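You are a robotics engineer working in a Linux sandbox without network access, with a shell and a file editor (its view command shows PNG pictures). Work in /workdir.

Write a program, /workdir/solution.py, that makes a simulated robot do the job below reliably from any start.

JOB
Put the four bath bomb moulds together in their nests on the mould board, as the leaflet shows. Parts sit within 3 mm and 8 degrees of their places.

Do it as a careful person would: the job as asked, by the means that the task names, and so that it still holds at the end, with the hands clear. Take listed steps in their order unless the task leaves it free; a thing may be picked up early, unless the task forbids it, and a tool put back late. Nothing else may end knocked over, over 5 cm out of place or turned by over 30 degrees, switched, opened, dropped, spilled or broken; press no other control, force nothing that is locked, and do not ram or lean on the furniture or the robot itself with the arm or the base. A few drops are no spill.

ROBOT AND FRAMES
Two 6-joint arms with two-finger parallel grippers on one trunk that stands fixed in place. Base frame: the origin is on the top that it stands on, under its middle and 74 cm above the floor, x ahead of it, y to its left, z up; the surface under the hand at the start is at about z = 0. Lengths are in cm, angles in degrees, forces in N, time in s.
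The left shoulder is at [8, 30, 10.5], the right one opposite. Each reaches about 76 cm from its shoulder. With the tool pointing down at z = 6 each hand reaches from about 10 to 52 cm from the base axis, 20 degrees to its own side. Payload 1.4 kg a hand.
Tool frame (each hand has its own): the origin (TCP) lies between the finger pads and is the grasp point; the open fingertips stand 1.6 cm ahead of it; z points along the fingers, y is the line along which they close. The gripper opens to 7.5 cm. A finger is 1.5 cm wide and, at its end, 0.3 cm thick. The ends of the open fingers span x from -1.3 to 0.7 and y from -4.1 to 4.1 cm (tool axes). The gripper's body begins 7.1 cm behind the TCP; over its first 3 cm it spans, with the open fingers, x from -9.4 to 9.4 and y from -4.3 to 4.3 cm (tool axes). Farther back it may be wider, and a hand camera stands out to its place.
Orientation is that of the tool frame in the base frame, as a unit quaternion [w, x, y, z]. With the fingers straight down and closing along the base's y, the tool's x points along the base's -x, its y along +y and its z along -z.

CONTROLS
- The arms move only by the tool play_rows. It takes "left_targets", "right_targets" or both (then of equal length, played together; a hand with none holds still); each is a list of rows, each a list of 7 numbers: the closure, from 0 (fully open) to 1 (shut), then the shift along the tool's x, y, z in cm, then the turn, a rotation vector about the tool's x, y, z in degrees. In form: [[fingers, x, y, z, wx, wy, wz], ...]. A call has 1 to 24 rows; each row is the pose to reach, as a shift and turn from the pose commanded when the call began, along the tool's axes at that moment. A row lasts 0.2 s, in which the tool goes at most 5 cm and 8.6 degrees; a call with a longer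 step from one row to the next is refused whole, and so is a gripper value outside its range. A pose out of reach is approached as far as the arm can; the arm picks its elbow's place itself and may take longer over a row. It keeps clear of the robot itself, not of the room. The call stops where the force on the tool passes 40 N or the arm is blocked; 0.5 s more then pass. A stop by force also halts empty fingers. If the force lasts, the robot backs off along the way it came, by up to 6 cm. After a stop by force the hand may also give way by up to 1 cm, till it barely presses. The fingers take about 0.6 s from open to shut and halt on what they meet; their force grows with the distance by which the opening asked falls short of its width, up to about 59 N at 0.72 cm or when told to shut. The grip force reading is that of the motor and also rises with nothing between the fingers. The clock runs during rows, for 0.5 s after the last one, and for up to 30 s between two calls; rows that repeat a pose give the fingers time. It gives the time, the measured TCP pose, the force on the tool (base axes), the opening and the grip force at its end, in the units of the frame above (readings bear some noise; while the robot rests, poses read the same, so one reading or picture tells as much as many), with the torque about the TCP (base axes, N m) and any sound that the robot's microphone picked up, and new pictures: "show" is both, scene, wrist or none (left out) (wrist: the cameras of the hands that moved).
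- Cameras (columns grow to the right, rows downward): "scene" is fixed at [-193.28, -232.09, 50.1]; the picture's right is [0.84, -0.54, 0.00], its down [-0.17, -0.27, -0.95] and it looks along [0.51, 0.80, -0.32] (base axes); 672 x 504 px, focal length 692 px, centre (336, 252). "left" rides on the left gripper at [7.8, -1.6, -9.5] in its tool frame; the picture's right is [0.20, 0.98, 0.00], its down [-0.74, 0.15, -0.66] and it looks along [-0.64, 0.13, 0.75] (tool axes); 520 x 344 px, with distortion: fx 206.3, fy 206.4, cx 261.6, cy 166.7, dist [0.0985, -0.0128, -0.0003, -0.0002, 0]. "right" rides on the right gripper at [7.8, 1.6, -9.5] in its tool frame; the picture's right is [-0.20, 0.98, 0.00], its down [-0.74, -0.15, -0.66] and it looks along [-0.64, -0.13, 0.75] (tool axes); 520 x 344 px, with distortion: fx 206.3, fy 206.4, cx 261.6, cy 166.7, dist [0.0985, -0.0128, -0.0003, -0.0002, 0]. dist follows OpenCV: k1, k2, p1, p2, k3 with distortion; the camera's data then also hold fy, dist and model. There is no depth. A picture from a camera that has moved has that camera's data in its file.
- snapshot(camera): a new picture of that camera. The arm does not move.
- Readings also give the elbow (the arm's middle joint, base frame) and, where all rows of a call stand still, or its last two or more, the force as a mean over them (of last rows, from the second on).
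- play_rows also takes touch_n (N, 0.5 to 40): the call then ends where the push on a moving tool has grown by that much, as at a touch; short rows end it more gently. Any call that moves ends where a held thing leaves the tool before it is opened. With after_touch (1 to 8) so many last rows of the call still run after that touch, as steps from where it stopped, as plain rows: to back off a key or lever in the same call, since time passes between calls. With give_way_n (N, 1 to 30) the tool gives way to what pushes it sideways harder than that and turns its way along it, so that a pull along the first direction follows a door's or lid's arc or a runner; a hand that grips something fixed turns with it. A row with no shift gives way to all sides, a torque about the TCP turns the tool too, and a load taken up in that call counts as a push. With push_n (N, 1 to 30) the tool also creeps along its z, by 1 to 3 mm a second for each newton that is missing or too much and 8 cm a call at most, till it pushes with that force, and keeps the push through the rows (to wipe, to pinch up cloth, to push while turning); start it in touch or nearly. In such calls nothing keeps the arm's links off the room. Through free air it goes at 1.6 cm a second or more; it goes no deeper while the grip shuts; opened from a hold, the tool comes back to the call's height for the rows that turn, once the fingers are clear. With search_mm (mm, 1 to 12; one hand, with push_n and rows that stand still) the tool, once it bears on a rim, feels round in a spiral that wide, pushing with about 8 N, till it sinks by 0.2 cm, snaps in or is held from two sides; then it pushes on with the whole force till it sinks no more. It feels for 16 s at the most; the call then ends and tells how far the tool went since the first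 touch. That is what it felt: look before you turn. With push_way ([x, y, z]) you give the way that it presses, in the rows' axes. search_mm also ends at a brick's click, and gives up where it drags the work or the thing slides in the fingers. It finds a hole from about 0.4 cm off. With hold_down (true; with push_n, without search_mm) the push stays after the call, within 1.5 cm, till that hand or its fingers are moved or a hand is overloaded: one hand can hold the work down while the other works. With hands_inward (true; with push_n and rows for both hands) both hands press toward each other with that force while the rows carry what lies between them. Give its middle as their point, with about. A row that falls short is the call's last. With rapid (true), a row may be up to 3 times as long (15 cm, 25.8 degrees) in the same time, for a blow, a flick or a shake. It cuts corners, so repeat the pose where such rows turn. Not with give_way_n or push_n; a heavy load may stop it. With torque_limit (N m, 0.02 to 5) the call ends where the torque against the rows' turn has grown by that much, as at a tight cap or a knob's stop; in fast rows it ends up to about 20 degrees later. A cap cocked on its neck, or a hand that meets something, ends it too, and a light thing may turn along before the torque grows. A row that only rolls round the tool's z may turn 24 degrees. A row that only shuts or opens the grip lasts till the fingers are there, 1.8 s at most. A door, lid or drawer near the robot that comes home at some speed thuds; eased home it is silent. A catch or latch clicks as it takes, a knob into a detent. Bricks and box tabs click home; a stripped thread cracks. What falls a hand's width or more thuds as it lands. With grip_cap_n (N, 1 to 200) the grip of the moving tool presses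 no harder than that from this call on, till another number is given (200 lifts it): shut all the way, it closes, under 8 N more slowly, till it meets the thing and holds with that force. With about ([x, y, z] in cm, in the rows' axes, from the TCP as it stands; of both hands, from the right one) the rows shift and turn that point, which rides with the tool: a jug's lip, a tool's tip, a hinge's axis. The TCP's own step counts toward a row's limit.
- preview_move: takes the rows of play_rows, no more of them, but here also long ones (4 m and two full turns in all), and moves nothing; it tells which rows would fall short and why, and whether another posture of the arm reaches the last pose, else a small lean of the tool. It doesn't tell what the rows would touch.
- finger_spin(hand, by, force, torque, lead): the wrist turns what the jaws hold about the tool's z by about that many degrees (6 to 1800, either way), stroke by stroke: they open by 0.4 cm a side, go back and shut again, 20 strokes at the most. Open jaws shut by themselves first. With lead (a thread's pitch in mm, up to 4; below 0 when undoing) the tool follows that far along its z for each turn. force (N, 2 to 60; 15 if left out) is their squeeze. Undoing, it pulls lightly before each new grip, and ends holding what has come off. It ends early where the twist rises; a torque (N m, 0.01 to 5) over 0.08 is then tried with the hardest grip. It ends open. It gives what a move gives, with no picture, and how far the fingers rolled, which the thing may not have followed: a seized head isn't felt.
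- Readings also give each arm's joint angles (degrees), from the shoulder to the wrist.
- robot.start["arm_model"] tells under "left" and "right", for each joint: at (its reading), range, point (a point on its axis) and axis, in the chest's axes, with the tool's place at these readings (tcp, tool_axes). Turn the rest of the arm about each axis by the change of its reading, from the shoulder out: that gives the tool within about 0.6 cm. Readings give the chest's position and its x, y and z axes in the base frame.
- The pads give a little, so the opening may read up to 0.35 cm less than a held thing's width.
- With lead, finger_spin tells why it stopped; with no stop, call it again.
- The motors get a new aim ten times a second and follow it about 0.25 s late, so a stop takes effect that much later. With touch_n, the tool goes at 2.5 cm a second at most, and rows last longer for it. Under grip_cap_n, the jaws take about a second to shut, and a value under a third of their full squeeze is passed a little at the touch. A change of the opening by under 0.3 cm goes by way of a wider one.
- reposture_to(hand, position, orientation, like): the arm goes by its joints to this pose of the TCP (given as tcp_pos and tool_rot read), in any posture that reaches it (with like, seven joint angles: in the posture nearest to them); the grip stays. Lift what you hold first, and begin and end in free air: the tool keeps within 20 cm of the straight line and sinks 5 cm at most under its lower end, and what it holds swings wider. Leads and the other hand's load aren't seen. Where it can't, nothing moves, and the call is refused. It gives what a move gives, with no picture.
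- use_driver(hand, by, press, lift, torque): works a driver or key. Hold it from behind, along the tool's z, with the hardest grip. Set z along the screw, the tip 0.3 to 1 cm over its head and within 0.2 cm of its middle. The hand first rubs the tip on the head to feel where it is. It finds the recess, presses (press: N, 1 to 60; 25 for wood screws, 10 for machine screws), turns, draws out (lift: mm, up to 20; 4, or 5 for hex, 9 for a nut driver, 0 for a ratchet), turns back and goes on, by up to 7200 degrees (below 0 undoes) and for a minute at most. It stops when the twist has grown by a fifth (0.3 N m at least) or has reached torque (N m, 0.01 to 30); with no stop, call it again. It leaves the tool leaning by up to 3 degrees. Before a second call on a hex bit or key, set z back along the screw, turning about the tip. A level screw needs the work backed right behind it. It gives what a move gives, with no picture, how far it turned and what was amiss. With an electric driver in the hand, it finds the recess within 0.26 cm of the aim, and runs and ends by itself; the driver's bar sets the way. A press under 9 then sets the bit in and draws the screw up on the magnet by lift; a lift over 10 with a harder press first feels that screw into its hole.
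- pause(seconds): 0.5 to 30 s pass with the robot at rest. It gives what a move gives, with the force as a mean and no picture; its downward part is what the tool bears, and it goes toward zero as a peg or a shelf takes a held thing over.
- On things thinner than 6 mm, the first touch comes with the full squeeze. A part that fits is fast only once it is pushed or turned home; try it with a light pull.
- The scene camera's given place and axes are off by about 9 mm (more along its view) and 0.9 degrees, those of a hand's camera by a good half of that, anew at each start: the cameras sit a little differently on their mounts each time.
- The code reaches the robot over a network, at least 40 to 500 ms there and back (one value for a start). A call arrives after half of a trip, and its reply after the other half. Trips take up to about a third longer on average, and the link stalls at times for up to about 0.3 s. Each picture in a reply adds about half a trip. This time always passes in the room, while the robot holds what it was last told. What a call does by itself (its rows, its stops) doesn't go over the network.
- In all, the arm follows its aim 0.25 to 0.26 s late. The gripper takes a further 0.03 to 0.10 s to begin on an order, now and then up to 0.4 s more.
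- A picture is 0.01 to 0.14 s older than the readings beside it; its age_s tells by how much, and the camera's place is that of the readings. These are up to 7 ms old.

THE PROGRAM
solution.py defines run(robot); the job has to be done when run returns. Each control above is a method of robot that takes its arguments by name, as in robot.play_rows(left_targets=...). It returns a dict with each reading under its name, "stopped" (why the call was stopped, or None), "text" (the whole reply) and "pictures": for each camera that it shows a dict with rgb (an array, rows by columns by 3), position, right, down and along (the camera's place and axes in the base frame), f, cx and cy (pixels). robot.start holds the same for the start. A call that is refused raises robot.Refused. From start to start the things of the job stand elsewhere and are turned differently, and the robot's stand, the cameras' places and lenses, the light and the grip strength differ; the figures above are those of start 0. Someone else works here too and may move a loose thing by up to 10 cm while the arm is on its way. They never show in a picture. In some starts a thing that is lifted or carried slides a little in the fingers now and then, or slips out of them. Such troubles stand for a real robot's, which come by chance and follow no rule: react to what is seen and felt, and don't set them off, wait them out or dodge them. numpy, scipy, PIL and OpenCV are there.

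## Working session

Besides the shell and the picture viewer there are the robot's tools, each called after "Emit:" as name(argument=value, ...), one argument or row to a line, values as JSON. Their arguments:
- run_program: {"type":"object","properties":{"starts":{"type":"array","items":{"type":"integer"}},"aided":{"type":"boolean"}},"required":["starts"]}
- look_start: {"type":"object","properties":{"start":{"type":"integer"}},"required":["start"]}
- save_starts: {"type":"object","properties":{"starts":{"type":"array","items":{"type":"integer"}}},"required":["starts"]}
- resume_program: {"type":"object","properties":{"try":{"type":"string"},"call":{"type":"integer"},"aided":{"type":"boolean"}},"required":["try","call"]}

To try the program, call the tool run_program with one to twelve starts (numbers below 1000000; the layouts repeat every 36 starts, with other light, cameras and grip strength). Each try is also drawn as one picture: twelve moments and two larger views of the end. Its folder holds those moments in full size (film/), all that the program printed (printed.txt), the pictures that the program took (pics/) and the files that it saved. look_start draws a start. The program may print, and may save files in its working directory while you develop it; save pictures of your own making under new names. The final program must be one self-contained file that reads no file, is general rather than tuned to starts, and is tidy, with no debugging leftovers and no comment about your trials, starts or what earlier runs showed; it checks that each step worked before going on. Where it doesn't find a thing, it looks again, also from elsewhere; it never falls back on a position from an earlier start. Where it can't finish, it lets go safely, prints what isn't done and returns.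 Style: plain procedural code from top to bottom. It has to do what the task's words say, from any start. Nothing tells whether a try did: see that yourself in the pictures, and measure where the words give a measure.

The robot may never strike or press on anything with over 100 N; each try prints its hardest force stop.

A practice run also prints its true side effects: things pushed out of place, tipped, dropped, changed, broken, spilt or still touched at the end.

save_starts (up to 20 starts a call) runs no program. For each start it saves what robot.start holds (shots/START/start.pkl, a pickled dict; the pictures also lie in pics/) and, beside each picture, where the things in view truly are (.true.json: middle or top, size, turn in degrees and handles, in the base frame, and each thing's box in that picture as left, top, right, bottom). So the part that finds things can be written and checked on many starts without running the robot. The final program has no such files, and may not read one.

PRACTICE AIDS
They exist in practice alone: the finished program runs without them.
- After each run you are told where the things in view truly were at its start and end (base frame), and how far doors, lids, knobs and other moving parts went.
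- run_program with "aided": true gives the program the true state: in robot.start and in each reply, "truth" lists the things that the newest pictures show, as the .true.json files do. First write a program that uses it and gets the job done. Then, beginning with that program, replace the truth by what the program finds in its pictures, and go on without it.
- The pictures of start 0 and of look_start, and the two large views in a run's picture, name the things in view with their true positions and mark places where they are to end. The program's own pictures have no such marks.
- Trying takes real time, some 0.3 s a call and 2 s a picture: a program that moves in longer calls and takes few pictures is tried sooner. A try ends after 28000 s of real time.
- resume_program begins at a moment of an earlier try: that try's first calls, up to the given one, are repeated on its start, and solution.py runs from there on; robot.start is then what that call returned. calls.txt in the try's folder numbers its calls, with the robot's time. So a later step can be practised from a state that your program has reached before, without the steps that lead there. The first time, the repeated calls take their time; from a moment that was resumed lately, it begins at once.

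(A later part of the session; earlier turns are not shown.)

```bash
cd /workdir; cat src/d_job.py; cat src/z_dev.py
```

```text
# ---------------------------------------------------------------- planning grasps

def grip_lines(name):
    """The lines along which a part can be gripped: angle, middle between the pads, width and cost."""
    family, kind = name.split()
    outline = SHAPES[name].prisms[2 if kind == "plunger" else 0][0]
    if kind == "plunger" or family == "round":
        return [(rad(angle), outline.mean(0), np.ptp(outline[:, 0]), 0) for angle in range(0, 180, 15)]
    lines = []
    for angle, cost in {"heart": [(41, 0), (-41, 0), (0, 0.4), (90, 1), (17, 1.2), (-17, 1.2), (67, 1.6), (-67, 1.6)],
                        "hexagon": [(30 * k, 1.6 * (k % 2 == 0)) for k in range(6)],
                        "star": [(72 * k, 0) for k in range(5)]}[family]:
        axes = turn(2, rad(angle))[:2, :2]
        across, along = (outline @ axes).T
        ends = [along[across > across.max() - 0.04], along[across < across.min() + 0.04]]
        centre = axes @ [(across.max() + across.min()) / 2, (max(map(min, ends)) + min(map(max, ends))) / 2]
        lines.append((rad(angle), centre, np.ptp(across), cost))
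    return lines


def grasp_table(rows, depth):
    """Tool poses in a part's frame, each with the part's width there, an opening and a cost."""
    poses, widths, spares, costs = map(np.array, zip(*rows))
    return Record(poses=poses, widths=widths, openings=np.minimum(widths + spares, FULL_OPENING), costs=costs,
                  depth=depth)


def top_grasps(name):
    """Grasps from above. For tight places some have a narrow opening, or the hand banked to one side."""
    kind, rows = kind_of(name), []
    depth, spare, bank = {"base": (0.8, 2.2, 8), "plunger": (1.15, 3.6, 12)}.get(kind, (2.2, 2.2, 12))
    styles = [(spare, 0, 0), (1.1, 0, 0.7), (1.5, rad(bank), 2), (1.5, -rad(bank), 2)]
    for (angle, centre, width, cost), side, lean, (spare, bank, extra) in product(
            grip_lines(name), rad([90, -90]), rad(LEANS), styles):
        G = flat(0, 0, 0, angle + side) @ pose(turn(0, bank)) @ hand_pose((0, 0, 0), 0, lean)
        pad, tips = apply(G, [(-0.15, 0, 1.6 - depth / 2)])[0], apply(G, FINGER_POINTS[:2] * (1, 0, 1))
        G[:3, 3] = (*(centre - pad[:2]), HEIGHT[kind] - depth - tips[:, 2].min())
        rows.append((G, width, spare, cost + extra + ((lean - rad(14)) / rad(28)) ** 2))
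    return grasp_table(rows, depth)


def side_grasps(name):
    """Grasps at the waist, or at a plunger's knob, for a part that has fallen over."""
    plunger, rows = kind_of(name) == "plunger", []
    height = 4.6 if plunger else HEIGHT[kind_of(name)] / 2
    for (angle, centre, width, cost), side, lean, (spare, extra) in product(
            grip_lines(name), rad([90, -90]), rad(SIDE_LEANS), ((2.2, 0), (1.2, 0.7))):
        if lean > rad(-80) or not plunger:
            G = hand_pose((*centre, height), angle + side, lean) @ pose(t=(0.1, 0, -0.5 - 0.2 * plunger))
            rows.append((G, width, spare, cost / 2 + extra))
    return grasp_table(rows, 3.7)


GRASPS = {name: top_grasps(name) for name in ORDER}
SIDE_GRASPS = {name: side_grasps(name) for name in ORDER}


def backed_off(T, rise):
    """Tool poses drawn back, between straight up and along the fingers, until they are higher by rise."""
    way = np.array([0, 0, 0.6]) - T[..., :3, 2]
    return pose(t=way * rise / way[..., 2:]) @ T


def beside(S, name):
    """The things that the fingers come close to when they grip a part."""
    return ["board"] + kin_of(name) if S.things[name].on == "board" else [name]


def pick_costs(S, arm, name, grasps):
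    """For each grasp: how awkward it is to get there with open fingers. Those that failed count as worse."""
    T, skip = where(S, name) @ grasps.poses, beside(S, name)
    costs = (grasps.costs + pose_costs(S, arm, T, grasps.openings, skip)
             + 0.5 * pose_costs(S, arm, backed_off(T, grasps.depth + 2.5), grasps.openings, skip)
             + (T[:, 2, 1] / 0.25) ** 2 * (name in S.astray))
    for failed_name, hand, G in S.failed:
        if (failed_name, hand) == (name, arm.hand):
            costs += 2 * (abs(grasps.poses - G).max((1, 2)) < 0.2)
    return np.where(T[:, 2, 2] < -0.55, costs, np.inf)


def turns_of(name):
    return flat(0, 0, 0, np.arange(SYMMETRY[family_of(name)]) * period_of(name))


def seat_costs(S, arm, name, grasps):
    """For each grasp and each of the part's like turns: how awkward it is to seat it."""
    seat, entry = seat_of(name)
    T = where(S, "board") @ seat @ turns_of(name) @ grasps[:, None]
    opening = GRASPS[name].widths.max() + 1.2
    skip = ["board"] + kin_of(name)
    over = raised(T, max(entry + 1.5, GRASPS[name].depth + 0.8))
    return (pose_costs(S, arm, T, opening, skip) + pose_costs(S, arm, over, opening, skip)) * 0.7


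def plain_cells(S, view, xs, ys):
    """Which cells of the table a picture shows to be bare, and which it shows at all."""
    grey = cv2.GaussianBlur(view.image.mean(2), (0, 0), 1.0)
    slope = np.hypot(*np.gradient(np.log(grey + 20)))
    busy = ((slope > 0.022) | (length(view.chroma) > 0.05)).astype(np.uint8)
    busy, shown = from_above(S, view, cv2.dilate(busy, np.ones((5, 5))), xs, ys, 0.0)
    return shown & (busy == 0), shown


def free_spots(S, name):
    """Bare places on the table, well away from everything else, to set a part down."""
    xs, ys = np.arange(10, 46, 0.5), np.arange(-40, 40, 0.5) + S.leaflet[1, 3]
    disc = cv2.getStructuringElement(cv2.MORPH_ELLIPSE, (15, 15))
    bare = np.any([cv2.erode(plain_cells(S, view, xs, ys)[0].astype(np.uint8), disc, borderValue=0)
                   for view in S.views], 0)
    spots = vector(*np.meshgrid(xs, ys), 0.0)[::3, ::3][bare[::3, ::3]]
    posts = [post for other, thing in S.things.items() if other not in ("board", name) and thing.on not in HANDS
             for post in posts_of(S, other)] + [(0, 0, 8, 9)] + [(*arm.base[:2], 10, 9) for arm in S.arms.values()]
    gaps = [post_gaps(spots, posts + S.shunned),
            hull_gaps(spots, apply(S.leaflet, box_corners((0, -21, -9), (20, 21, 9)))),
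            hull_gaps(spots, apply(where(S, "board"), box_corners((-9, -9, -9), (9, 9, 9)))) + 1]
    chosen = []
    for spot in spots[np.argsort(-np.min(gaps, 0))][:np.sum(np.min(gaps, 0) > 5)]:
        if all(length(spot - other) > 4 for other in chosen):
            chosen.append(spot)
    return np.reshape(chosen, (-1, 3))


def rest_costs(S, name, rests):
    """For poses of a part on the table: how awkward it is to bring it from there to its seat."""
    grasps, best = GRASPS[name], np.full(rests.shape[:-2], np.inf)
    for arm in S.arms.values():
        costs = grasps.costs + seat_costs(S, arm, name, grasps.poses).min(1)
        for k in np.argsort(costs)[:24]:
            if costs[k] < np.inf:
                T = rests @ grasps.poses[k]
                best = np.minimum(best, costs[k] + 1.5 * pose_costs(S, arm, T, grasps.openings[k], [name]))
    return best


def rests_for(S, name):
    """Upright poses on bare places, and how awkward it is to go on from each."""
    spots = free_spots(S, name)
    rests = flat(spots[:, :1], spots[:, 1:2], 0, rad(np.arange(0, 360, 30))).reshape(-1, 4, 4)
    return rests, np.minimum(rest_costs(S, name, rests), 20)


def tipped(name, G, tilt):
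    """The pose of a part that is held at G, tipped about the line between the pads, just above the table."""
    line = np.arctan2(G[1, 1], G[0, 1])
    T = pose(turn(2, line) @ turn(0, tilt) @ turn(2, -line)) @ inv(middle_of(name))
    return raised(T, 0.1 - apply(T, SHAPES[name].points)[:, 2].min())


def righting_costs(S, name, rests):
    """For poses of a part that lies alike in all of them: how awkward it is to grip it so as to stand it up."""
    grasps, best = SIDE_GRASPS[name], np.full(len(rests), 20.0)
    T = rests[0] @ grasps.poses
    fitting = (abs(T[:, 2, 1]) < 0.1) & (T[:, 2, 2] < -0.7) & (grasps.poses[:, 2, 2] < -0.3)
    for arm, k in product(S.arms.values(), np.flatnonzero(fitting)[::2]):
        best = np.minimum(best, pose_costs(S, arm, rests @ grasps.poses[k], grasps.openings[k], [name]))
    return best


def plan_release(S, arm, name, G, width, rests, onward, thorough):
    """The best way to set down a part held at G: upright, tipped so little that it rights itself, or lying."""
    best = Record(cost=np.inf)
    for (tilt, cost), sign, flip in product(RELEASE_TILTS, (1, -1), flips_of(name)):
        T = rests @ tipped(name, inv(flip) @ G, sign * rad(tilt)) @ inv(flip)
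        if len(T) and cost + onward.min() < best.cost and (T[0] @ G)[2, 2] < -0.5 and (tilt or sign > 0):
            costs = cost + 1.5 * pose_costs(S, arm, T @ G, min(width + 2.2, FULL_OPENING), [name])
            costs += onward if tilt < 45 else righting_costs(S, name, T) if thorough else onward.min()
            k = costs.argmin()
            if costs[k] < best.cost:
                best = Record(cost=costs[k], T=T[k], upright=tilt < 45, rest=rests[k] if tilt < 45 else T[k])
    return best


def plan_moves(S, name):
    """Arms and grasps that bring a part to its seat or else to a better place, the best first."""
    fallen = tilt_of(where(S, name)) > rad(40)
    grasps, plans = (SIDE_GRASPS if fallen else GRASPS)[name], []
    picks = {hand: pick_costs(S, arm, name, grasps) for hand, arm in S.arms.items()}

    def plan(cost, hand, k, direct):
        return Record(cost=cost, arm=S.arms[hand], G=grasps.poses[k], width=grasps.widths[k],
                      opening=grasps.openings[k], depth=grasps.depth, direct=direct)

    for hand in () if fallen else HANDS:
        costs = picks[hand] + seat_costs(S, S.arms[hand], name, grasps.poses).min(1)
        plans += [plan(costs[k], hand, k, True) for k in np.argsort(costs)[:20]]
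    plans.sort(key=lambda plan: plan.cost)
    while plans and plans[0].cost <= 3:
        yield plans.pop(0)
    rests, onward = rests_for(S, name)
    for hand, arm in S.arms.items():
        for k in np.argsort(picks[hand])[:30 if fallen else 20]:
            if picks[hand][k] < np.inf:
                release = plan_release(S, arm, name, grasps.poses[k], grasps.widths[k], rests, onward, False)
                plans.append(plan(picks[hand][k] + release.cost + 2, hand, k, False))
    yield from sorted((plan for plan in plans if plan.cost < np.inf), key=lambda plan: plan.cost)


# ---------------------------------------------------------------- picking

def on_board(S):
    return ["board"] + [name for name, thing in S.things.items() if thing.on == "board"]


def move_thing(S, name, on, spread):
    """Note that a part, where it is now, has passed to a hand, the board or the table."""
    under = tool_now(S, S.arms[on]) if on in HANDS else where(S, "board") if on == "board" else np.eye(4)
    set_thing(S, name, on, inv(under) @ where(S, name), spread)


def approach(S, name):
    """Take a hand over a part by the best plan that there is a way for, with less room to spare if need be."""
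    for S.slack in (0, 0.3, 0.6):
        for plan in plan_moves(S, name):
            T = where(S, name) @ plan.G
            with suppress(NoWay):
                travel(S, plan.arm, backed_off(T, plan.depth + 2.5), plan.opening, [T])
                return plan
    raise Trouble("no grasp brings the %s to its nest" % name)


def see_part(S, arm, name):
    """Look whether a part that is not held is still there, or near by, and what stands around it."""
    view = look(S, arm)
    S.views.append(view)
    if S.things[name].on == "board":
        seen = name in observe(S, view, on_board(S))
    else:
        spread = (0.8, 0.8, 5, 8) if name in S.astray else (0.8, 0.25, 0.1, 8)
        seen = (name in find_parts(S, view, [name])
                or locate(S, view, name, [("table", where(S, name), spread)], (16, 12, 8, 5, 3, 3, 2, 2), 0.65))
        find_parts(S, view, [other for other in ORDER if other != name], 0.85)
    if not seen:
        raise Lost(name)


def pick(S, name):
    """Go over a part, check by sight that all is as planned, grip it and lift it."""
    for _ in range(4):
        plan, planned = approach(S, name), where(S, name)
        arm = plan.arm
        S.failed.append((name, arm.hand, plan.G))
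        see_part(S, arm, name)
        change = twist(inv(planned) @ where(S, name))
        room = clearance(S, arm, inverse(arm, where(S, name) @ plan.G), arm.opening, beside(S, name))[0]
        if length(change[:3]) < 1.5 and length(change[3:]) < rad(12) and room > -0.25:
            break
        S.failed.pop()
    else:
        raise Trouble("the %s does not keep its place" % name)
    creep(S, arm, backed_off(where(S, name) @ plan.G, plan.depth + 0.6), 0.2, 2)
    if name not in observe(S, look(S, arm), [name]):
        raise Lost(name)
    for tolerance in (0.1, 0.1, 0.12, 0.15, 0.18):
        creep(S, arm, where(S, name) @ plan.G, tolerance, 1)
    set_opening(S, arm, 0)
    stand(S, arm)
    if not -0.7 - 0.3 * (name in S.astray) < arm.opening - plan.width < 0.4:
        set_opening(S, arm, plan.opening)
        raise Lost(name)
    lift = max(seat_of(name)[1] + 1.2 - off_seat(S, name)[2, 3], 1.5) if S.things[name].on == "board" else 2.0
    move_thing(S, name, arm.hand, (0.25, 0.15, 2, 5 + 7 * (name in S.astray)))
    arm.held, arm.attempts, arm.taken_from = name, 0 if plan.direct else 3, tool_now(S, arm)
    creep(S, arm, raised(tool_now(S, arm), lift), 0.3, 1)
    see_load(S, arm, look(S, arm))
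    S.failed.pop()


def check_grip(arm):
    if arm.opening < 1:
        raise Trouble("the %s has left the fingers" % arm.held)


def see_load(S, arm, view):
    """Measure how the part sits in the fingers."""
    name = arm.held
    check_grip(arm)
    T = own_pose(S, name)
    guesses = [(arm.hand, T, (0.3, 0.3, 4, 6))]
    guesses += [(arm.hand, pose(turn(1, rad(swing)), (0, 0, slide)) @ T, (0.4, 0.4, 6, 6))
                for slide, swing in ((0.6, 0), (0, 14), (0, -14), (0.6, 14), (0.6, -14), (0, 28), (0, -28))]
    if not (locate(S, view, name, guesses[:1], (12, 8, 5, 3, 3, 2, 2), 0.7)
            or locate(S, view, name, guesses, (16, 12, 8, 5, 3, 3, 2, 2), 0.55)):
        raise Trouble("the %s does not show in the fingers" % name)


# ---------------------------------------------------------------- placing

def carry(S, arm, T, tolerance, tries, free=True):
    """Creep until the held part is at T."""
    creep(S, arm, T, tolerance, tries, own_pose(S, arm.held), free)
    check_grip(arm)


def see_work(S, arm):
    """One picture of the held part and the board, which shows how they stand to each other."""
    view, name = look(S, arm), arm.held
    check_grip(arm)
    loosen(S, name, (0.015, 0.015, 0.15, 0.15))
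    loosen(S, "board", (0.01, 0, 0, 0.03))
    seen = observe(S, view, on_board(S) + [name])
    if name not in seen:
        see_load(S, arm, view)
    if not set(seen) - {name}:
        if not (find_board(S, view) and observe(S, view, on_board(S) + [name])):
            raise Lost("board")


def off_seat(S, name):
    """A part's pose as seen from its seat."""
    return inv(where(S, "board") @ seat_of(name)[0]) @ where(S, name)
< truncated lines 313-401 >
... in its place by the nest or the part around it."""
    T = off_seat(S, name)
    return (length(T[:2, 3]) < 0.55 and abs(T[2, 3]) < (0.36 if kind_of(name) == "plunger" else 0.27)
            and abs(turned_by(name, T)) < rad(14 if kind_of(name) == "base" else 7) and tilt_of(T) < rad(4))


def note_seated(S, name):
    """A seated part stands level at the height of its seat."""
    T = off_seat(S, name)
    set_thing(S, name, "board", seat_of(name)[0] @ flat(*T[:2, 3], 0, yaw_of(T)), (0.08, 0.01, 0.1, 1.5))
    S.done.append(name)
    S.astray.discard(name)


def put_away(S, arm):
    """Set the held part down on a place that is seen to be bare, from which it can be picked afresh."""
    name = arm.held
    plan = plan_release(S, arm, name, inv(own_pose(S, name)), arm.opening, *rests_for(S, name), True)
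    if plan.cost == np.inf:
        S.slack = min(S.slack + 0.3, 0.6)
        raise Trouble("there is no place to put the %s down" % name)
    T, spot = plan.T @ inv(own_pose(S, name)), (plan.rest @ middle_of(name))[:2, 3]
    S.shunned.append((*spot, 0, 9))
    over = raised(T, np.arange(7, 2, -1.0))
    travel(S, arm, over[np.argmax(pose_costs(S, arm, over, arm.opening) < np.inf)], None, [T])
    view = look(S, arm)
    check_grip(arm)
    with suppress(Trouble):
        see_load(S, arm, view)
    view.free &= cv2.dilate(silhouette(arm.lens, name, in_camera(S, view, name)).astype(np.uint8),
                            np.ones((17, 17))) == 0
    bare, shown = plain_cells(S, view, *(spot[:, None] + np.arange(-2.5, 2.6, 0.5)))
    if (shown & ~bare).sum() > 25 and arm.attempts < 7:
        raise Trouble("the place for the %s is taken" % name)
    carry(S, arm, raised(plan.T, 1.2), 0.2, 2)
    carry(S, arm, plan.T, 0.1, 2, False)
    S.shunned.pop()
    set_thing(S, name, "table", plan.rest, (1, 0.1, 0.1 if plan.upright else 5, 8))
    (S.astray.discard if plan.upright else S.astray.add)(name)
    let_go(S, arm, 2.2, 5)


def put_back(S, arm):
    """Set the held part down where it was picked up."""
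    travel(S, arm, raised(arm.taken_from, 4), None, [arm.taken_from])
    creep(S, arm, arm.taken_from, 0.2, 2)
    move_thing(S, arm.held, "table", (1, 0.1, 5, 8))
    let_go(S, arm, 1.3, 5)


# ---------------------------------------------------------------- the job

def advance(S, name):
    """Bring a part from wherever it is to its seat, or to a place from which that can be done."""
    if "board" in S.lost:
        search_board(S)
    if name not in S.things or S.things[name].on not in HANDS:
        S.slack = 0
        if name in S.lost or name not in S.things:
            search_part(S, name)
        if S.things[name].on == "board" and is_seated(S, name):
            return note_seated(S, name)
        pick(S, name)
    arm = S.arms[S.things[name].on]
    arm.attempts += 1
    if arm.attempts > 3:
        return put_away(S, arm)
    insert(S, arm, name)
    see_part(S, arm, name)
    if is_seated(S, name):
        note_seated(S, name)


def recover(S, trouble):
    """Note what has got lost, and draw a hand that is among the things up into the open."""
    if isinstance(trouble, Lost):
        S.lost.add(trouble.args[0])
    for arm in S.arms.values():
        if arm.held:
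            stand(S, arm)
        if arm.held and arm.opening < 1:
            S.lost.add(arm.held)
            S.astray.add(arm.held)
            set_thing(S, arm.held, "table", flat(*where(S, arm.held)[:2, 3], 0), (5, 0, 0, 0))
            arm.held = None
        T = tool_now(S, arm)
        if arm.held and length(off_seat(S, arm.held)[:2, 3]) < 2:
            rise = seat_of(arm.held)[1] + 1.5 - off_seat(S, arm.held)[2, 3]
        else:
            rise = min(9 - T[2, 3], 3)
        if rise > 0:
            creep(S, arm, raised(T, rise) if arm.held else backed_off(T, rise), 0.5, 1)


def put_in_place(S, name):
    """Keep at a part until it is seated. Tells whether it is."""
    patience = 14
    while patience > 0 and name not in S.done:
        patience -= 1
        try:
            advance(S, name)
        except Trouble as trouble:
            print("%s: %s" % (name, "lost sight of the %s" % trouble if isinstance(trouble, Lost) else trouble))
            patience -= 5 * isinstance(trouble, Missing)
            with suppress(Trouble):
                recover(S, trouble)
    return name in S.done


def find_all(S):
    """Look round for the board, the leaflet and the parts."""
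    survey(S)
    study_board(S)
    for view in S.views:
        find_parts(S, view, ORDER, 0.85)
    if not all(name in S.things for name in ORDER):
        search_parts(S)
    find_leaflet(S, S.views)


def check_board(S):
    """Look over the board again, and strike off the parts that do not show in their seats."""
    unseen = {name for name in S.done if kind_of(name) != "base"}

    def found(view):
        for name in unseen:
            loosen(S, name, (0.05, 0.15, 1, 1))
        seen = observe(S, view, on_board(S)) or find_board(S, view) and observe(S, view, on_board(S))
        unseen.difference_update(name for name in seen or () if name in unseen and is_seated(S, name))
        return not unseen

    spots = apply(where(S, "board"), [(*at, 4) for at in NEST.values()])
    search(S, spots, np.ones(len(spots)), found, 6)
    S.done = [name for name in S.done if name not in unseen]
    S.lost |= unseen


def wind_up(S):
    """Set down what is still held and take the hands well away."""
    ways = ((0, put_away), (0.3, put_away), (0.3, put_back), (0.6, put_back))
    for arm, (S.slack, set_down) in product(S.arms.values(), ways):
        with suppress(Trouble):
            if arm.held:
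                arm.attempts += 3
                set_down(S, arm)
            park(S, arm)


def assemble(S):
    """Put the parts in place in the leaflet's order, check them all, and go over what is left once more."""
    try:
        for _ in range(2):
            if len(S.done) < len(ORDER) and all(put_in_place(S, name) for name in ORDER):
                check_board(S)
    finally:
        wind_up(S)


def run(robot):
    S = new_world(robot)
    try:
        find_all(S)
        assemble(S)
    except Trouble as trouble:
        print(trouble)
    left = [name for name in ORDER if name not in S.done]
    print("Not in place: %s." % ", ".join(left) if left else "All four moulds are put together.")


# ================================================================ development hooks
import pickle, time, sys, traceback
np.set_printoptions(precision=2, suppress=True, linewidth=200)
DEV = Record(log=None, calls=[], truth={}, S=None, t0=time.time(), n=0, fits=[], fresh=set(), shots={}, open=None, last=None)


def say(*a):
    print('[%d]' % len(DEV.calls), *a, file=DEV.log, flush=True)


class Proxy:
    def __init__(self, robot):
        self.r, self.start, self.Refused = robot, robot.start, robot.Refused
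        self.note(robot.start)

    def note(self, reply):
        if reply.get('pictures'):
            DEV.fresh = set()
        for t in reply.get('truth') or []:
            o = DEV.truth.get(t['name'])
            if o and DEV.S and 'hose' not in t['name'] and (length(np.subtract(o['centre'], t['centre'])) > .5 or abs(o.get('tilt', 0) - t.get('tilt', 0)) > 8) and t['name'].replace(' mould', '') not in [a.held for a in DEV.S.arms.values()] + [DEV.last]:
                say('MOVED', t['name'], o['centre'], o.get('yaw'), '->', t['centre'], t.get('yaw'), t.get('tilt'))
            DEV.truth[t['name']] = t
            DEV.fresh.add(t['name'])

    def __getattr__(self, name):
        def call(**k):
            if DEV.open is not None:
                DEV.shots[DEV.open]['after'], DEV.open = snap(DEV.S), None
            try:
                reply = getattr(self.r, name)(**k)
            except self.Refused as e:
                DEV.calls.append((name, k, str(e)))
                say('REFUSED', name, e)
                raise
            keep = dict(reply)
            keep['pictures'] = {c: dict(p, rgb=cv2.imencode('.png', p['rgb'])[1]) for c, p in (reply.get('pictures') or {}).items()}
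            keep['aim'] = {h: a.aim for h, a in DEV.S.arms.items()}
            DEV.calls.append((name, k, keep))
            self.note(reply)
            if name == 'preview_move':
                return reply
            if reply.get('stopped'):
                say('STOPPED', reply['stopped'])
            for line in reply['text'].split('\n'):
                if 'sound' in line or 'heard' in line or 'short' in line:
                    say('TEXT', line[:200])
            return reply
        return call


def true_pose(name):
    key = 'mould board' if name == 'board' else name.replace(' ', ' mould ')
    t = DEV.truth.get(key)
    if not t or key not in DEV.fresh:
        return None
    T = flat(*t['centre'][:2], t['foot_top_z'][0], rad(t['yaw']))
    return T @ flat(0, -.08 if 'sleeve' in name else -.15, 0) if 'star' in name else T


def compare(S, name):
    W = true_pose(name)
    if W is None or name not in S.things:
        return ''
    E = where(S, name)
    if S.things[name].on != 'table' and true_pose('board') is not None:
        W, E = inv(true_pose('board')) @ W, inv(where(S, 'board')) @ E
    return 'err %s' % np.r_[E[:3, 3] - W[:3, 3], np.degrees(wrap(yaw_of(E) - yaw_of(W), period_of(name))) * ('round' not in name)]


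def hook(name, after=None, before=None):
    f = globals()[name]

    def g(*a, **k):
        if before:
            before(*a, **k)
        r = f(*a, **k)
        if after:
            after(r, *a, **k)
        return r
    globals()[name] = g


def fits():
    r = DEV.fits[-3:]
    DEV.fits = []
    return ' | '.join(r)


def short(n):
    return n if n == 'board' else n[:3] + n.split()[1][0]


def rel(S, name):
    T = inv(where(S, 'board') @ seat_of(name)[0]) @ where(S, name)
    return 'rel %s' % np.r_[T[:3, 3], np.degrees([tilt_of(T), wrap(yaw_of(T), period_of(name))])]


def snap(S):
    return dict(things={n: dict(vars(t)) for n, t in S.things.items()}, state=S.state.copy(), cov=S.cov.copy(), done=list(S.done), leaflet=S.leaflet,
                arms={h: {k: v for k, v in vars(a).items() if k != 'lens'} for h, a in S.arms.items()})


def looked(view, S, arm):
    DEV.open = len(DEV.calls)
    DEV.shots[DEV.open] = dict(hand=arm.hand, before=snap(S), after=snap(S), truth={k: DEV.truth[k] for k in DEV.fresh}, by=sys._getframe(2).f_code.co_name)


hook('look', looked)
hook('new_world', lambda r, *a: setattr(DEV, 'S', r))
hook('fit_edges', lambda r, *a: DEV.fits.append('s%d ' % r.surprise + ' '.join('%s %d/%d' % (short(n), v[0], 100 * v[1]) for n, v in r.fits.items() if v[0] >= 25)))
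hook('find_board', lambda r, S, v: say('find_board', v.arm.hand, r, compare(S, 'board'), fits()))
hook('find_leaflet', lambda r, S, v: say('leaflet', r, r and (S.leaflet[:2, 3], round(np.degrees(yaw_of(S.leaflet)), 1))))
hook('find_parts', lambda r, S, v, w, *a: say('find_parts', [(short(n), where(S, n)[:3, 3], compare(S, n)) for n in r] if len(w) == 1 else [short(n) for n in r], fits() if len(w) == 1 else fits()[:0]))
hook('observe', lambda r, S, v, names, *a: say('  obs', '' if r else 'NONE', compare(S, names[-1]), rel(S, names[-1]) if len(names) > 1 else '', ' | '.join(dict.fromkeys(fits().split(' | ')))))
hook('see_load', lambda r, S, arm, v: say('  load', arm.held, 'w %.2f' % arm.opening, fits()))
hook('approach', lambda r, S, name: say('PLAN', name, r.arm.hand, 'cost %.2f' % r.cost, 'slack', S.slack, 'polar', to_polar(r.arm, where(S, name) @ r.G)[:6] * [57.3, 1, 1, 57.3, 57.3, 57.3], 'theta %.0f' % np.degrees(np.arccos(-r.G[2, 2])), 'direct', r.direct))
hook('plan_release', lambda r, S, arm, name, G, w, rests, onward, thorough: thorough and say('RELEASE', r.cost, r.cost < 99 and (r.T[:3, 3], round(np.degrees(tilt_of(r.T))), to_polar(arm, r.T @ G)[:6] * [57.3, 1, 1, 57.3, 57.3, 57.3])))
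hook('find_stray', lambda r, S, v, name, spot: r and say('  stray', r.at, 'reach %.0f area %.0f whole %.2f' % (r.reach, r.area, r.whole)))
hook('find_stance', lambda r, S, blobs, name: say('STANCE', r, r and (S.things[name].on, (where(S, name) @ middle_of(name))[:3, 3], where(S, name)[:3, 2], round(np.degrees(tilt_of(where(S, name))))), fits(), 'truth', {k: v for k, v in DEV.truth.get(name.replace(' ', ' mould '), {}).items() if k in ('centre', 'tilt', 'yaw')}))
hook('find_in_seat', lambda r, S, v, name: r and say('IN SEAT', name, fits()))
hook('is_seated', lambda r, S, name: say('SEATED' if r else 'NOT SEATED', name, rel(S, name)))
hook('recover', before=lambda S, t: say('TROUBLE', repr(t), traceback.format_exc().count('File'), [l.split(' in ')[-1] for l in traceback.format_exc().split('\n') if 'File' in l and not l.endswith(' g')]))
hook('carry', lambda r, S, arm, T, tol, tries, free=True: say('    carry', 'h %.2f' % off_seat(S, arm.held)[2, 3], 'miss', where(S, arm.held)[:3, 3] - T[:3, 3], 'F', DEV.calls[-1][2].get(arm.hand + '_contact_force'), '' if free else 'push'))
hook('kept_from', lambda r, S, arm, q: r.any() and say('GUARD', np.flatnonzero(r), len(r)))
hook('let_go', before=lambda S, arm, *a: setattr(DEV, 'last', arm.held))
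hook('search', before=lambda *a: say('SEARCH'))
DROPS = 4
_play = play


def play(S, arm, poses, **options):
    if arm.held in DEV.drops and len(poses) > 6 and sys._getframe(1).f_code.co_name == 'follow' and DEV.rng.random() < .7:
        DEV.drops.remove(arm.held)
        j = DEV.rng.integers(3, len(poses) + 1)
        rows = rows_for(arm, poses[:j])
        for row in rows[arm.hand + '_targets'][-2:]:
            row[0] = float(np.clip(1 - (arm.opening + 1.5) / 7.5, 0, 1))
        DEV.last = arm.held
        take_readings(arm, S.robot.play_rows(**rows))
        arm.aim = inverse(arm, poses[j - 1])
        say('PRACTICE DROP', arm.held, where(S, arm.held)[:3, 3])
        arm.closure = float(np.clip(1 - (arm.opening + 1.5) / 7.5, 0, 1))
        stand(S, arm)
        set_opening(S, arm, 0)
        stand(S, arm)
        raise Trouble('practice drop')
    return _play(S, arm, poses, **options)


_run = run


def run(robot):
    DEV.rng = np.random.default_rng(int(robot.start['pictures']['left']['rgb'].sum()))
    DEV.log, DEV.drops = open('log.txt', 'w'), list(DEV.rng.permutation(ORDER)[:DROPS])
    DEV.calls, DEV.t0, DEV.shots, DEV.open, DEV.truth = [], time.time(), {}, None, {}
    try:
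        _run(Proxy(robot))
    except Exception:
        say(traceback.format_exc())
        print(traceback.format_exc()[-400:])
    S = DEV.S
    print('\n'.join(l[:150] for l in open('log.txt').read().split('\n') if 'MOVED' in l or 'STOPPED' in l)[:300])
    print('done', len(S.done), 'calls', len(DEV.calls), 'real', round(time.time() - DEV.t0), 'cpu', round(time.process_time()))
    for h, arm in S.arms.items():
        say(h, np.degrees(S.state[arm.slot][:9]), S.state[arm.slot][9:12], np.degrees(S.state[arm.slot][12:15]))
    pickle.dump(dict(start=robot.start, calls=DEV.calls, shots=DEV.shots), open('calls.pkl', 'wb'))
```

```bash
cd /workdir; sed -n 300,382p src/b_see.py
```

```text
def fits_well(name, fit):
    count, share = fit.fits[name]
    return count >= 25 and share >= 0.55


def observe(S, view, names, reaches=(5, 3, 3, 2, 2)):
    """Update the filter with those of the things that show where they are expected. Gives their names."""
    fade_wobble(S, view.arm, view.q)
    names, loosened = [name for name in names if name in S.things], False
    while names:
        fit = fit_edges(S, view, names, reaches)
        poor = [name for name in names if not fits_well(name, fit)]
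        if not loosened and (fit.surprise > 30 or any(fit.fits[name][0] >= 25 for name in poor)):
            loosened, before = True, S.cov.copy()
            for name in names:
                loosen(S, name, (0.2, 0.2, 3, 4) if S.things[name].on in HANDS else (0.2, 0, 0, 2))
        elif poor:
            names = [name for name in names if name not in poor]
        else:
            S.state, S.cov = fit.state, fit.cov
            return names
    if loosened:
        S.cov = before
    return []


# ---------------------------------------------------------------- finding things

def hidden_by_scenery(S, eye, points):
    back = inv(S.leaflet)
    return np.any([hidden_by_hull(corners, apply(back, [eye])[0], apply(back, points))
                   for corners in leaflet_boxes()], 0)


def from_above(S, view, image, xs, ys, z):
    """A picture laid out on a level plane, with the mask of the cells that it shows."""
    points = apply(inv(camera_pose(S, view)), vector(*np.meshgrid(xs, ys), z))
    uv = pixels(view.arm.lens, points)
    shown = (sample(view.free.astype(np.uint8), uv) > 0) & (points[..., 2] > 1) & (length(points) < 55)
    return sample(image, uv), shown


def board_guesses(S, view):
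    """Poses at which the dark nest rims, and the parts in them, would match the picture best."""
    cell, half = 0.4, 24
    xs, ys = np.arange(-5, 68, cell), np.arange(-85, 70, cell)
    dark = cv2.morphologyEx(view.image.max(2), cv2.MORPH_BLACKHAT, np.ones((15, 15), np.uint8))
    rims = [SHAPES["board"].points[SHAPES["board"].other[:, 2] > 0]]
    rims += [apply(flat(*at, 0), np.c_[grow(outline_of(f), by), outline_of(f)[:, 0]])
             for f, at in NEST.items() for by in (-0.5, -1.0, 1.7)]
    layers = [(np.minimum(dark / 60, 1), RIM_TOP, rims[0], np.vstack(rims[1:]))]
    for family in sorted({family_of(name) for name, thing in S.things.items() if thing.on == "board"}):
        top = max(own_pose(S, name)[2, 3] + min(HEIGHT[kind_of(name)], 4.4) for name, thing in S.things.items()
                  if thing.on == "board" and family_of(name) == family and kind_of(name) != "plunger")
        ring = np.c_[polygon(1.4, 12) + NEST[family], np.zeros(12)]
        layers.append((0.25 * colour_mask(view, family).astype(np.float32), top - 0.5, ring, None))
    maps = [np.multiply(*from_above(S, view, image, xs, ys, z)) for image, z, _, _ in layers]
    rows, columns = np.nonzero(maps[0])
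    if len(rows) < 100:
        return []
    crop = np.s_[max(rows.min() - 5, 0):rows.max() + 5, max(columns.min() - 5, 0):columns.max() + 5]
    maps = [cv2.GaussianBlur(layer[crop], (0, 0), 1.0) for layer in maps]
    guesses = []
    for yaw in rad(np.arange(0, 360, 6)):
        score = 0
        for layer, (_, _, plus, minus) in zip(maps, layers):
            kernel = np.zeros((2 * half + 1, 2 * half + 1), np.float32)
            for points, sign in ((plus, 1), (minus, -1)):
                if points is not None:
                    at = np.clip(np.round(points @ turn(2, yaw).T / cell).astype(int) + half, 0, 2 * half)
                    np.add.at(kernel, (at[:, 1], at[:, 0]), sign / len(points))
            score = score + cv2.filter2D(layer, -1, kernel, borderType=cv2.BORDER_CONSTANT)
        i, j = np.unravel_index(score.argmax(), score.shape)
        guesses.append((score[i, j], flat(xs[crop[1]][j], ys[crop[0]][i], 0, yaw)))
    guesses.sort(key=lambda guess: -guess[0])
    distinct = []
    for score, T in guesses:
        if score > 0.1 and all(length(twist(inv(T) @ other) * [1, 1, 1, 1, 1, 8]) > 2.5 for other in distinct):
            distinct.append(T)
    return distinct[:5]
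```

```bash
cd /workdir; sed -n 310,405p src/d_job.py; cat rp.py; cat tmp/ed.py; cat lg.sh; cat chk.py; ls runs | tail -30
```

```text
def off_seat(S, name):
    """A part's pose as seen from its seat."""
    return inv(where(S, "board") @ seat_of(name)[0]) @ where(S, name)


def turned_by(name, T):
    """How far a part at T is turned from the nearest of the turns in which it looks alike."""
    return wrap(yaw_of(T), period_of(name)) * (family_of(name) != "round")


def goal_of(S, name, height, toward_holder=1.0):
    """A part's pose at a height over its seat, drawn a share of the way to where its holder stands."""
    now, holder = off_seat(S, name), holder_of(name)
    T = off_seat(S, holder) if holder else np.eye(4)
    yaw = yaw_of(now) - turned_by(name, now) + toward_holder * turned_by(name, T)
    return where(S, "board") @ seat_of(name)[0] @ flat(*(toward_holder * T[:2, 3]), height, yaw)


def miss_of(S, name, goal):
    """How far a part's bottom outline is off to the side of a goal."""
    T = inv(goal) @ where(S, name)
    return length(T[:2, 3]) + 2 * abs(turned_by(name, T))


def hover(S, arm, name):
    """Bring the held part over its seat, wherever the board turns out to be."""
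    seat, entry = seat_of(name)
    for _ in range(4):
        costs = seat_costs(S, arm, name, inv(own_pose(S, name))[None])[0]
        if costs.min() == np.inf:
            raise Trouble("this grasp does not reach the nest of the %s" % name)
        T = where(S, "board") @ seat @ turns_of(name)[costs.argmin()] @ inv(own_pose(S, name))
        over, board = raised(T, entry + np.arange(4, 1, -0.5)), where(S, "board")
        travel(S, arm, over[np.argmax(pose_costs(S, arm, over, arm.opening, kin_of(name)) < np.inf)], None, [T])
        see_work(S, arm)
        change = twist(inv(board) @ where(S, "board"))
        if length(change[:3]) < 1.5 and length(change[3:]) < rad(8):
            return
    raise Trouble("the board does not keep its place")


def lower_past(S, arm, name, edge, toward_holder):
    """Line the held part up just over an edge and lower it past. Where it catches, try a little to one side."""
    for shift in ((0, 0), (0, 0), (0.14, 0), (-0.14, 0), (0, 0.14), (0, -0.14)):
        aside = pose(t=tool_now(S, arm)[:3, :2] @ shift * (1, 1, 0))
        for _ in range(3):
            carry(S, arm, aside @ goal_of(S, name, edge + 0.3, toward_holder), 0.07, 3)
            see_work(S, arm)
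            if miss_of(S, name, aside @ goal_of(S, name, edge, toward_holder)) < 0.11:
                break
        carry(S, arm, aside @ goal_of(S, name, edge - 0.55, toward_holder), 0, 1, False)
        if off_seat(S, name)[2, 3] > edge - 0.25:
            carry(S, arm, aside @ goal_of(S, name, max(edge - 0.9, -0.3), toward_holder), 0, 1, False)
        if off_seat(S, name)[2, 3] < edge - 0.25:
            return
    raise Trouble("the %s does not go in" % name)


def let_go(S, arm, spare, rise):
    """Open the fingers and draw them out over the part, less far if the joints don't allow it."""
    arm.held = None
    set_opening(S, arm, arm.opening + spare)
    stand(S, arm)
    ends = np.array([backed_off(tool_now(S, arm), share * rise) for share in (1, 0.8, 0.6)])
    creep(S, arm, ends[np.argmax(joint_room(joints_for(S, arm, ends)) > -rad(1))], 0.5, 1)


def insert(S, arm, name):
    """Bring the held part over its seat, line it up by sight, lower it and let go."""
    entry, holder = seat_of(name)[1], holder_of(name)
    hover(S, arm, name)
    carry(S, arm, goal_of(S, name, entry + 1.2), 0.2, 1)
    see_work(S, arm)
    lower_past(S, arm, name, entry, 1)
    if holder:
        loosen(S, holder, (0.06, 0, 0, 1))
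    if kind_of(name) == "sleeve":
        lower_past(S, arm, name, RIM_TOP - BOARD_TOP, 0.2)
    if kind_of(name) == "plunger":
        for height in np.linspace(entry - 0.5, 0.05, 4)[1:]:
            carry(S, arm, goal_of(S, name, height), 0, 1, False)
            if off_seat(S, name)[2, 3] > height + 0.6:
                break
    see_work(S, arm)
    if off_seat(S, name)[2, 3] > 0.45 or tilt_of(off_seat(S, name)) > rad(5):
        raise Trouble("the %s does not go down" % name)
    move_thing(S, name, "board", (0.12, 0.15, 1.5, 3))
    let_go(S, arm, 1.3, GRASPS[name].depth + 2.5)


def is_seated(S, name):
    """A part that is level and all the way down is held in its place by the nest or the part around it."""
    T = off_seat(S, name)
    return (length(T[:2, 3]) < 0.55 and abs(T[2, 3]) < (0.36 if kind_of(name) == "plunger" else 0.27)
            and abs(turned_by(name, T)) < rad(14 if kind_of(name) == "base" else 7) and tilt_of(T) < rad(4))

# replay a recorded run offline; keeps snapshots of the world at every picture
import pickle,sys,copy,importlib.util,cv2,numpy as np,os,io
def load(path,name='sol'):
    sp=importlib.util.spec_from_file_location(name,path);m=importlib.util.module_from_spec(sp);sp.loader.exec_module(m);return m
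class End(BaseException): pass
class Fake:
    class Refused(Exception): pass
    def __init__(s,D,stop): s.D=D;s.start=D['start'];s.i=0;s.stop=stop
    def __getattr__(s,name):
        def call(**k):
            if s.i>=min(len(s.D['calls']),s.stop): raise End
            n,kk,r=s.D['calls'][s.i]
            if n!=name or set(k)!=set(kk):
                print('diverged at',s.i+1)
                if 'show' in k:
                    while 'show' not in s.D['calls'][s.i][1]: s.i+=1
                else: s.i-=1
            n,kk,r=s.D['calls'][s.i];s.i+=1
            if isinstance(r,str): raise s.Refused(r)
            r=dict(r);r['pictures']={c:dict(p,rgb=cv2.imdecode(p['rgb'],1)) for c,p in r['pictures'].items()}
            return r
        return call
def snap(S):
    T=copy.copy(S);T.robot=None;T.arms={h:copy.copy(a) for h,a in S.arms.items()};T.things=dict(S.things);T.state=S.state.copy();T.cov=S.cov.copy();T.done=list(S.done);T.views=list(S.views);T.failed=list(S.failed);return T
def replay(folder,stop=10**9,src=None,keep=None):
    m=load(src or folder+'/solution.py');D=pickle.load(open(folder+'/calls.pkl','rb'));F=Fake(D,stop);shots={};cur=[]
    m.DEV.log=io.StringIO();look=m.look;play=m.play
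    def close():
        if cur: cur.pop().after=snap(m.DEV.S)
    def pl(*a,**k):
        close();return play(*a,**k)
    def lk(S,arm):
        v=look(S,arm)
        if keep is None or F.i in keep:
            r=m.Record(before=snap(S),view=copy.copy(v),truth=dict(m.DEV.truth),fresh=set(m.DEV.fresh));r.view.arm=r.before.arms[arm.hand];shots[F.i]=r;cur.append(r)
        return v
    m.look=lk;m.play=pl
    try: m._run(m.Proxy(F))
    except End: pass
    except Exception as e: print('ended',repr(e))
    close();return m,shots
def overlay(m,S,view,names=None,sc=4,box=None,about=None,marks=True):
    im=cv2.resize(view.rgb,None,fx=sc,fy=sc,interpolation=cv2.INTER_CUBIC);view=copy.copy(view);view.arm=S.arms[view.arm.hand]
    for n in names or S.things:
        if n not in S.things or not marks: continue
        e=m.visible_edges(S,view,n,S.state);o=e.outline
        for u,b in zip(m.pixels(view.arm.lens,m.apply(m.in_camera(S,view,n),e.points)),o):
            cv2.circle(im,tuple(int(round(x)) for x in (u+.5)*sc-.5),1,(0,255,0) if b else (0,128,255),-1)
    if box:
        c=m.pixels(view.arm.lens,m.apply(m.in_camera(S,view,about),[(0,0,1.5)]))[0]*sc
        im=cv2.getRectSubPix(im,(box,box),(float(int(c[0])),float(int(c[1]))))
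    return np.ascontiguousarray(im[::-1,::-1])
def sheet(ims,cols,fn='/workdir/tmp/m.png'):
    H=max(i.shape[0] for i in ims);W=max(i.shape[1] for i in ims)
    ims=[np.pad(i,((0,H-i.shape[0]),(0,W-i.shape[1]),(0,0))) for i in ims]
    while len(ims)%cols: ims.append(ims[0]*0)
    cv2.imwrite(fn,np.vstack([np.hstack(ims[i:i+cols]) for i in range(0,len(ims),cols)])[...,::-1])

_R={}
def shot(m,folder,i,when='before'):
    """world and view at picture call i of a run, rebuilt with module m"""
    if folder not in _R:
        _R.clear();D=pickle.load(open(folder+'/calls.pkl','rb'));_R[folder]=D,m.new_world(m.Record(start=D['start']))
    D,S0=_R[folder];sh=D['shots'][i];d=sh[when];S=snap(S0)
    S.things={n:m.Record(**t) for n,t in d['things'].items()};S.state=d['state'].copy();S.cov=d['cov'].copy();S.done=list(d['done']);S.leaflet=d['leaflet']
    for h,a in S.arms.items(): vars(a).update(d['arms'][h])
    p=D['calls'][i-1][2]['pictures'][sh['hand']];v=m.make_view(S.arms[sh['hand']],dict(p,rgb=cv2.imdecode(p['rgb'],1)));v.truth=sh['truth'];v.by=sh['by']
    return S,v
def run_of(folder): return pickle.load(open(folder+'/calls.pkl','rb'))

def sub(fn,a,b,cnt=1):
    fn='/workdir/src/'+fn
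    s=open(fn).read(); assert s.count(a)>=1,(fn,a); assert cnt!=1 or s.count(a)==1,(fn,a,s.count(a)); open(fn,'w').write(s.replace(a,b))
def func(fn,name,new):
    import re
    fn='/workdir/src/'+fn
    s=open(fn).read(); m=re.search(r'^def %s\(.*?(?=^\S|\Z)(?<!\A)'%name,s,re.S|re.M)
    i=s.index('def %s('%name) if s.startswith('def %s('%name) else s.index('\ndef %s('%name)+1
    m=re.compile(r'\n\n\n(?=\S)|\n*\Z').search(s,i)
    open(fn,'w').write(s[:i]+new.strip('\n')+(s[m.start():] if new.strip() else s[m.end():]))
#!/bin/bash
# lg.sh run from to [pattern]
grep -v "find_board\|find_parts \[\]" /workdir/runs/$1*/log.txt | awk -F'[][]' -v a=${2:-0} -v b=${3:-99999} '$2>=a && $2<=b' | grep -E "${4:-.}" | sed 's/  */ /g; s/\([ [-]\)0\./\1./g' | cut -c1-${W:-170}
# chk.py runs/NNN_startS ... : true end offsets and weak spots of an aided run
import sys,pickle,re,numpy as np,core as m
np.set_printoptions(precision=2,suppress=True,linewidth=200)
for F in sys.argv[1:]:
    D=pickle.load(open(F+'/calls.pkl','rb')); T={}; first={}; fmax=(0,0)
    for i,(n,k,r) in enumerate(D['calls']):
        if isinstance(r,str): continue
        for t in r.get('truth') or []: T[t['name']]=t; first.setdefault(t['name'],t)
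        for h in m.HANDS:
            if h+'_targets' in k and h+'_contact_force' in r: fmax=max(fmax,(round(float(m.length(np.array(r[h+'_contact_force']))),1),i+1))
    out=[]
    if 'mould board' in T:
        b=T['mould board']; B=m.flat(*b['centre'][:2],0,m.rad(b['yaw']))
        for n in m.ORDER:
            t=T[n.replace(' ',' mould ')]; W=m.flat(*t['centre'][:2],t['foot_top_z'][0],m.rad(t['yaw']))
            if 'star' in n: W=W@m.flat(0,-.08 if 'sleeve' in n else -.15,0)
            R=m.inv(B@m.seat_of(n)[0])@W
            out.append('%s %.2f/%.1f/%.0f%s'%(n[:3]+n.split()[1][0],m.length(R[:2,3]),R[2,3],np.degrees(m.turned_by(n,R)),'' if not t.get('tilt') else ' T%d'%t['tilt']))
    print(F,'Fmax',fmax,'|',' '.join(out))
    for n,t in T.items():
        if (' mould ' not in n) and 'hose' not in n and (m.length(np.subtract(t['centre'],first[n]['centre']))>.15): print('   moved',n,first[n]['centre'],t['centre'])
    L=open(F+'/log.txt').read().split('\n'); q=lambda l:re.sub(r'([ [-])0\.',r'\1.',re.sub(' +',' ',l))[:190]
    for l in L:
        if re.search('PRACTICE|TROUBLE|MOVED|STOPPED|STANCE|RELEASE|NOT SEATED|SEARCH|IN SEAT|NONE|REFUSED|TEXT',l): print('  ',q(l))
        elif 'PLAN' in l and (float(re.search(r'cost (\S+)',l)[1])>3 or 'slack 0 ' not in l): print('  ',q(l))
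        elif re.search(r'load |find_parts \[\(',l) and (s:=re.findall(r'\d+/(\d+)',l)) and int(s[-1])<68: print('   LOW',q(l))
    print('   guard',sum('GUARD' in l for l in L),'pushes',sum(l.endswith('push') for l in L))
016_start3
017_start14
017_start25
017_start8
017_start9
018_start37
018_start42
018_start49
018_start72
019_start40
019_start46
019_start63
019_start65
019_start68
019_start71
020_start41
020_start43
020_start47
020_start48
020_start51
020_start52
020_start54
020_start55
020_start67
021_start56
021_start57
021_start59
021_start60
021_start62
021_start64
```

```bash
cd /workdir; ls runs/021_start62 | head -20; cat runs/021_start62/printed.txt | head -30; ls tmp | head -100; ls shots | head -50
```

```text
calls.pkl
calls.txt
film
film.png
log.txt
pics
printed.txt
solution.py
star base: lost sight of the star base
star base: practice drop
star sleeve: practice drop
heart sleeve: the right arm stopped: it fell short
heart sleeve: practice drop
All four moulds are put together.
[66] MOVED star mould base [37.5, -60.4, 1.1] 174.0 -> [34.8, -57.4, 1.1] 77.0 0
[66] MOVED plunger pan [32.4, -52.5, 0.6] -90.0 -> [32.3, -50.0, 0.6] -89.0 0
[291] MOVED round mould plunger [17.9, -56.2, 2.7] -139.0 -> [18.4, -56.3, 2.7] -140.0 0
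[293] MOVED round mould plunger [18.4, -56.3, 2.7] -
done 10 calls 521 real 1262 cpu 104
bias.py
c1.py
c2.py
cal.pkl
dg.py
ed.py
f1.py
f2.py
f3.py
f4.py
g1.py
g2.py
g3.py
hv.py
ko.py
ko2.py
leaf.npy
m.png
m1.png
m2.png
o.txt
o1.txt
p1.py
p2.py
p3.py
p4.py
p5.py
p6.py
p7.py
p8.py
p90.py
p91.py
p92.py
p93.py
par.json
refit.py
sv.pkl
sv.py
sv2.py
views.pkl
views2.pkl
views_b.pkl
0
1
10
11
12
13
14
15
16
17
18
19
2
20
21
22
23
24
25
26
27
28
29
3
30
31
32
33
34
35
4
5
6
7
8
9
```

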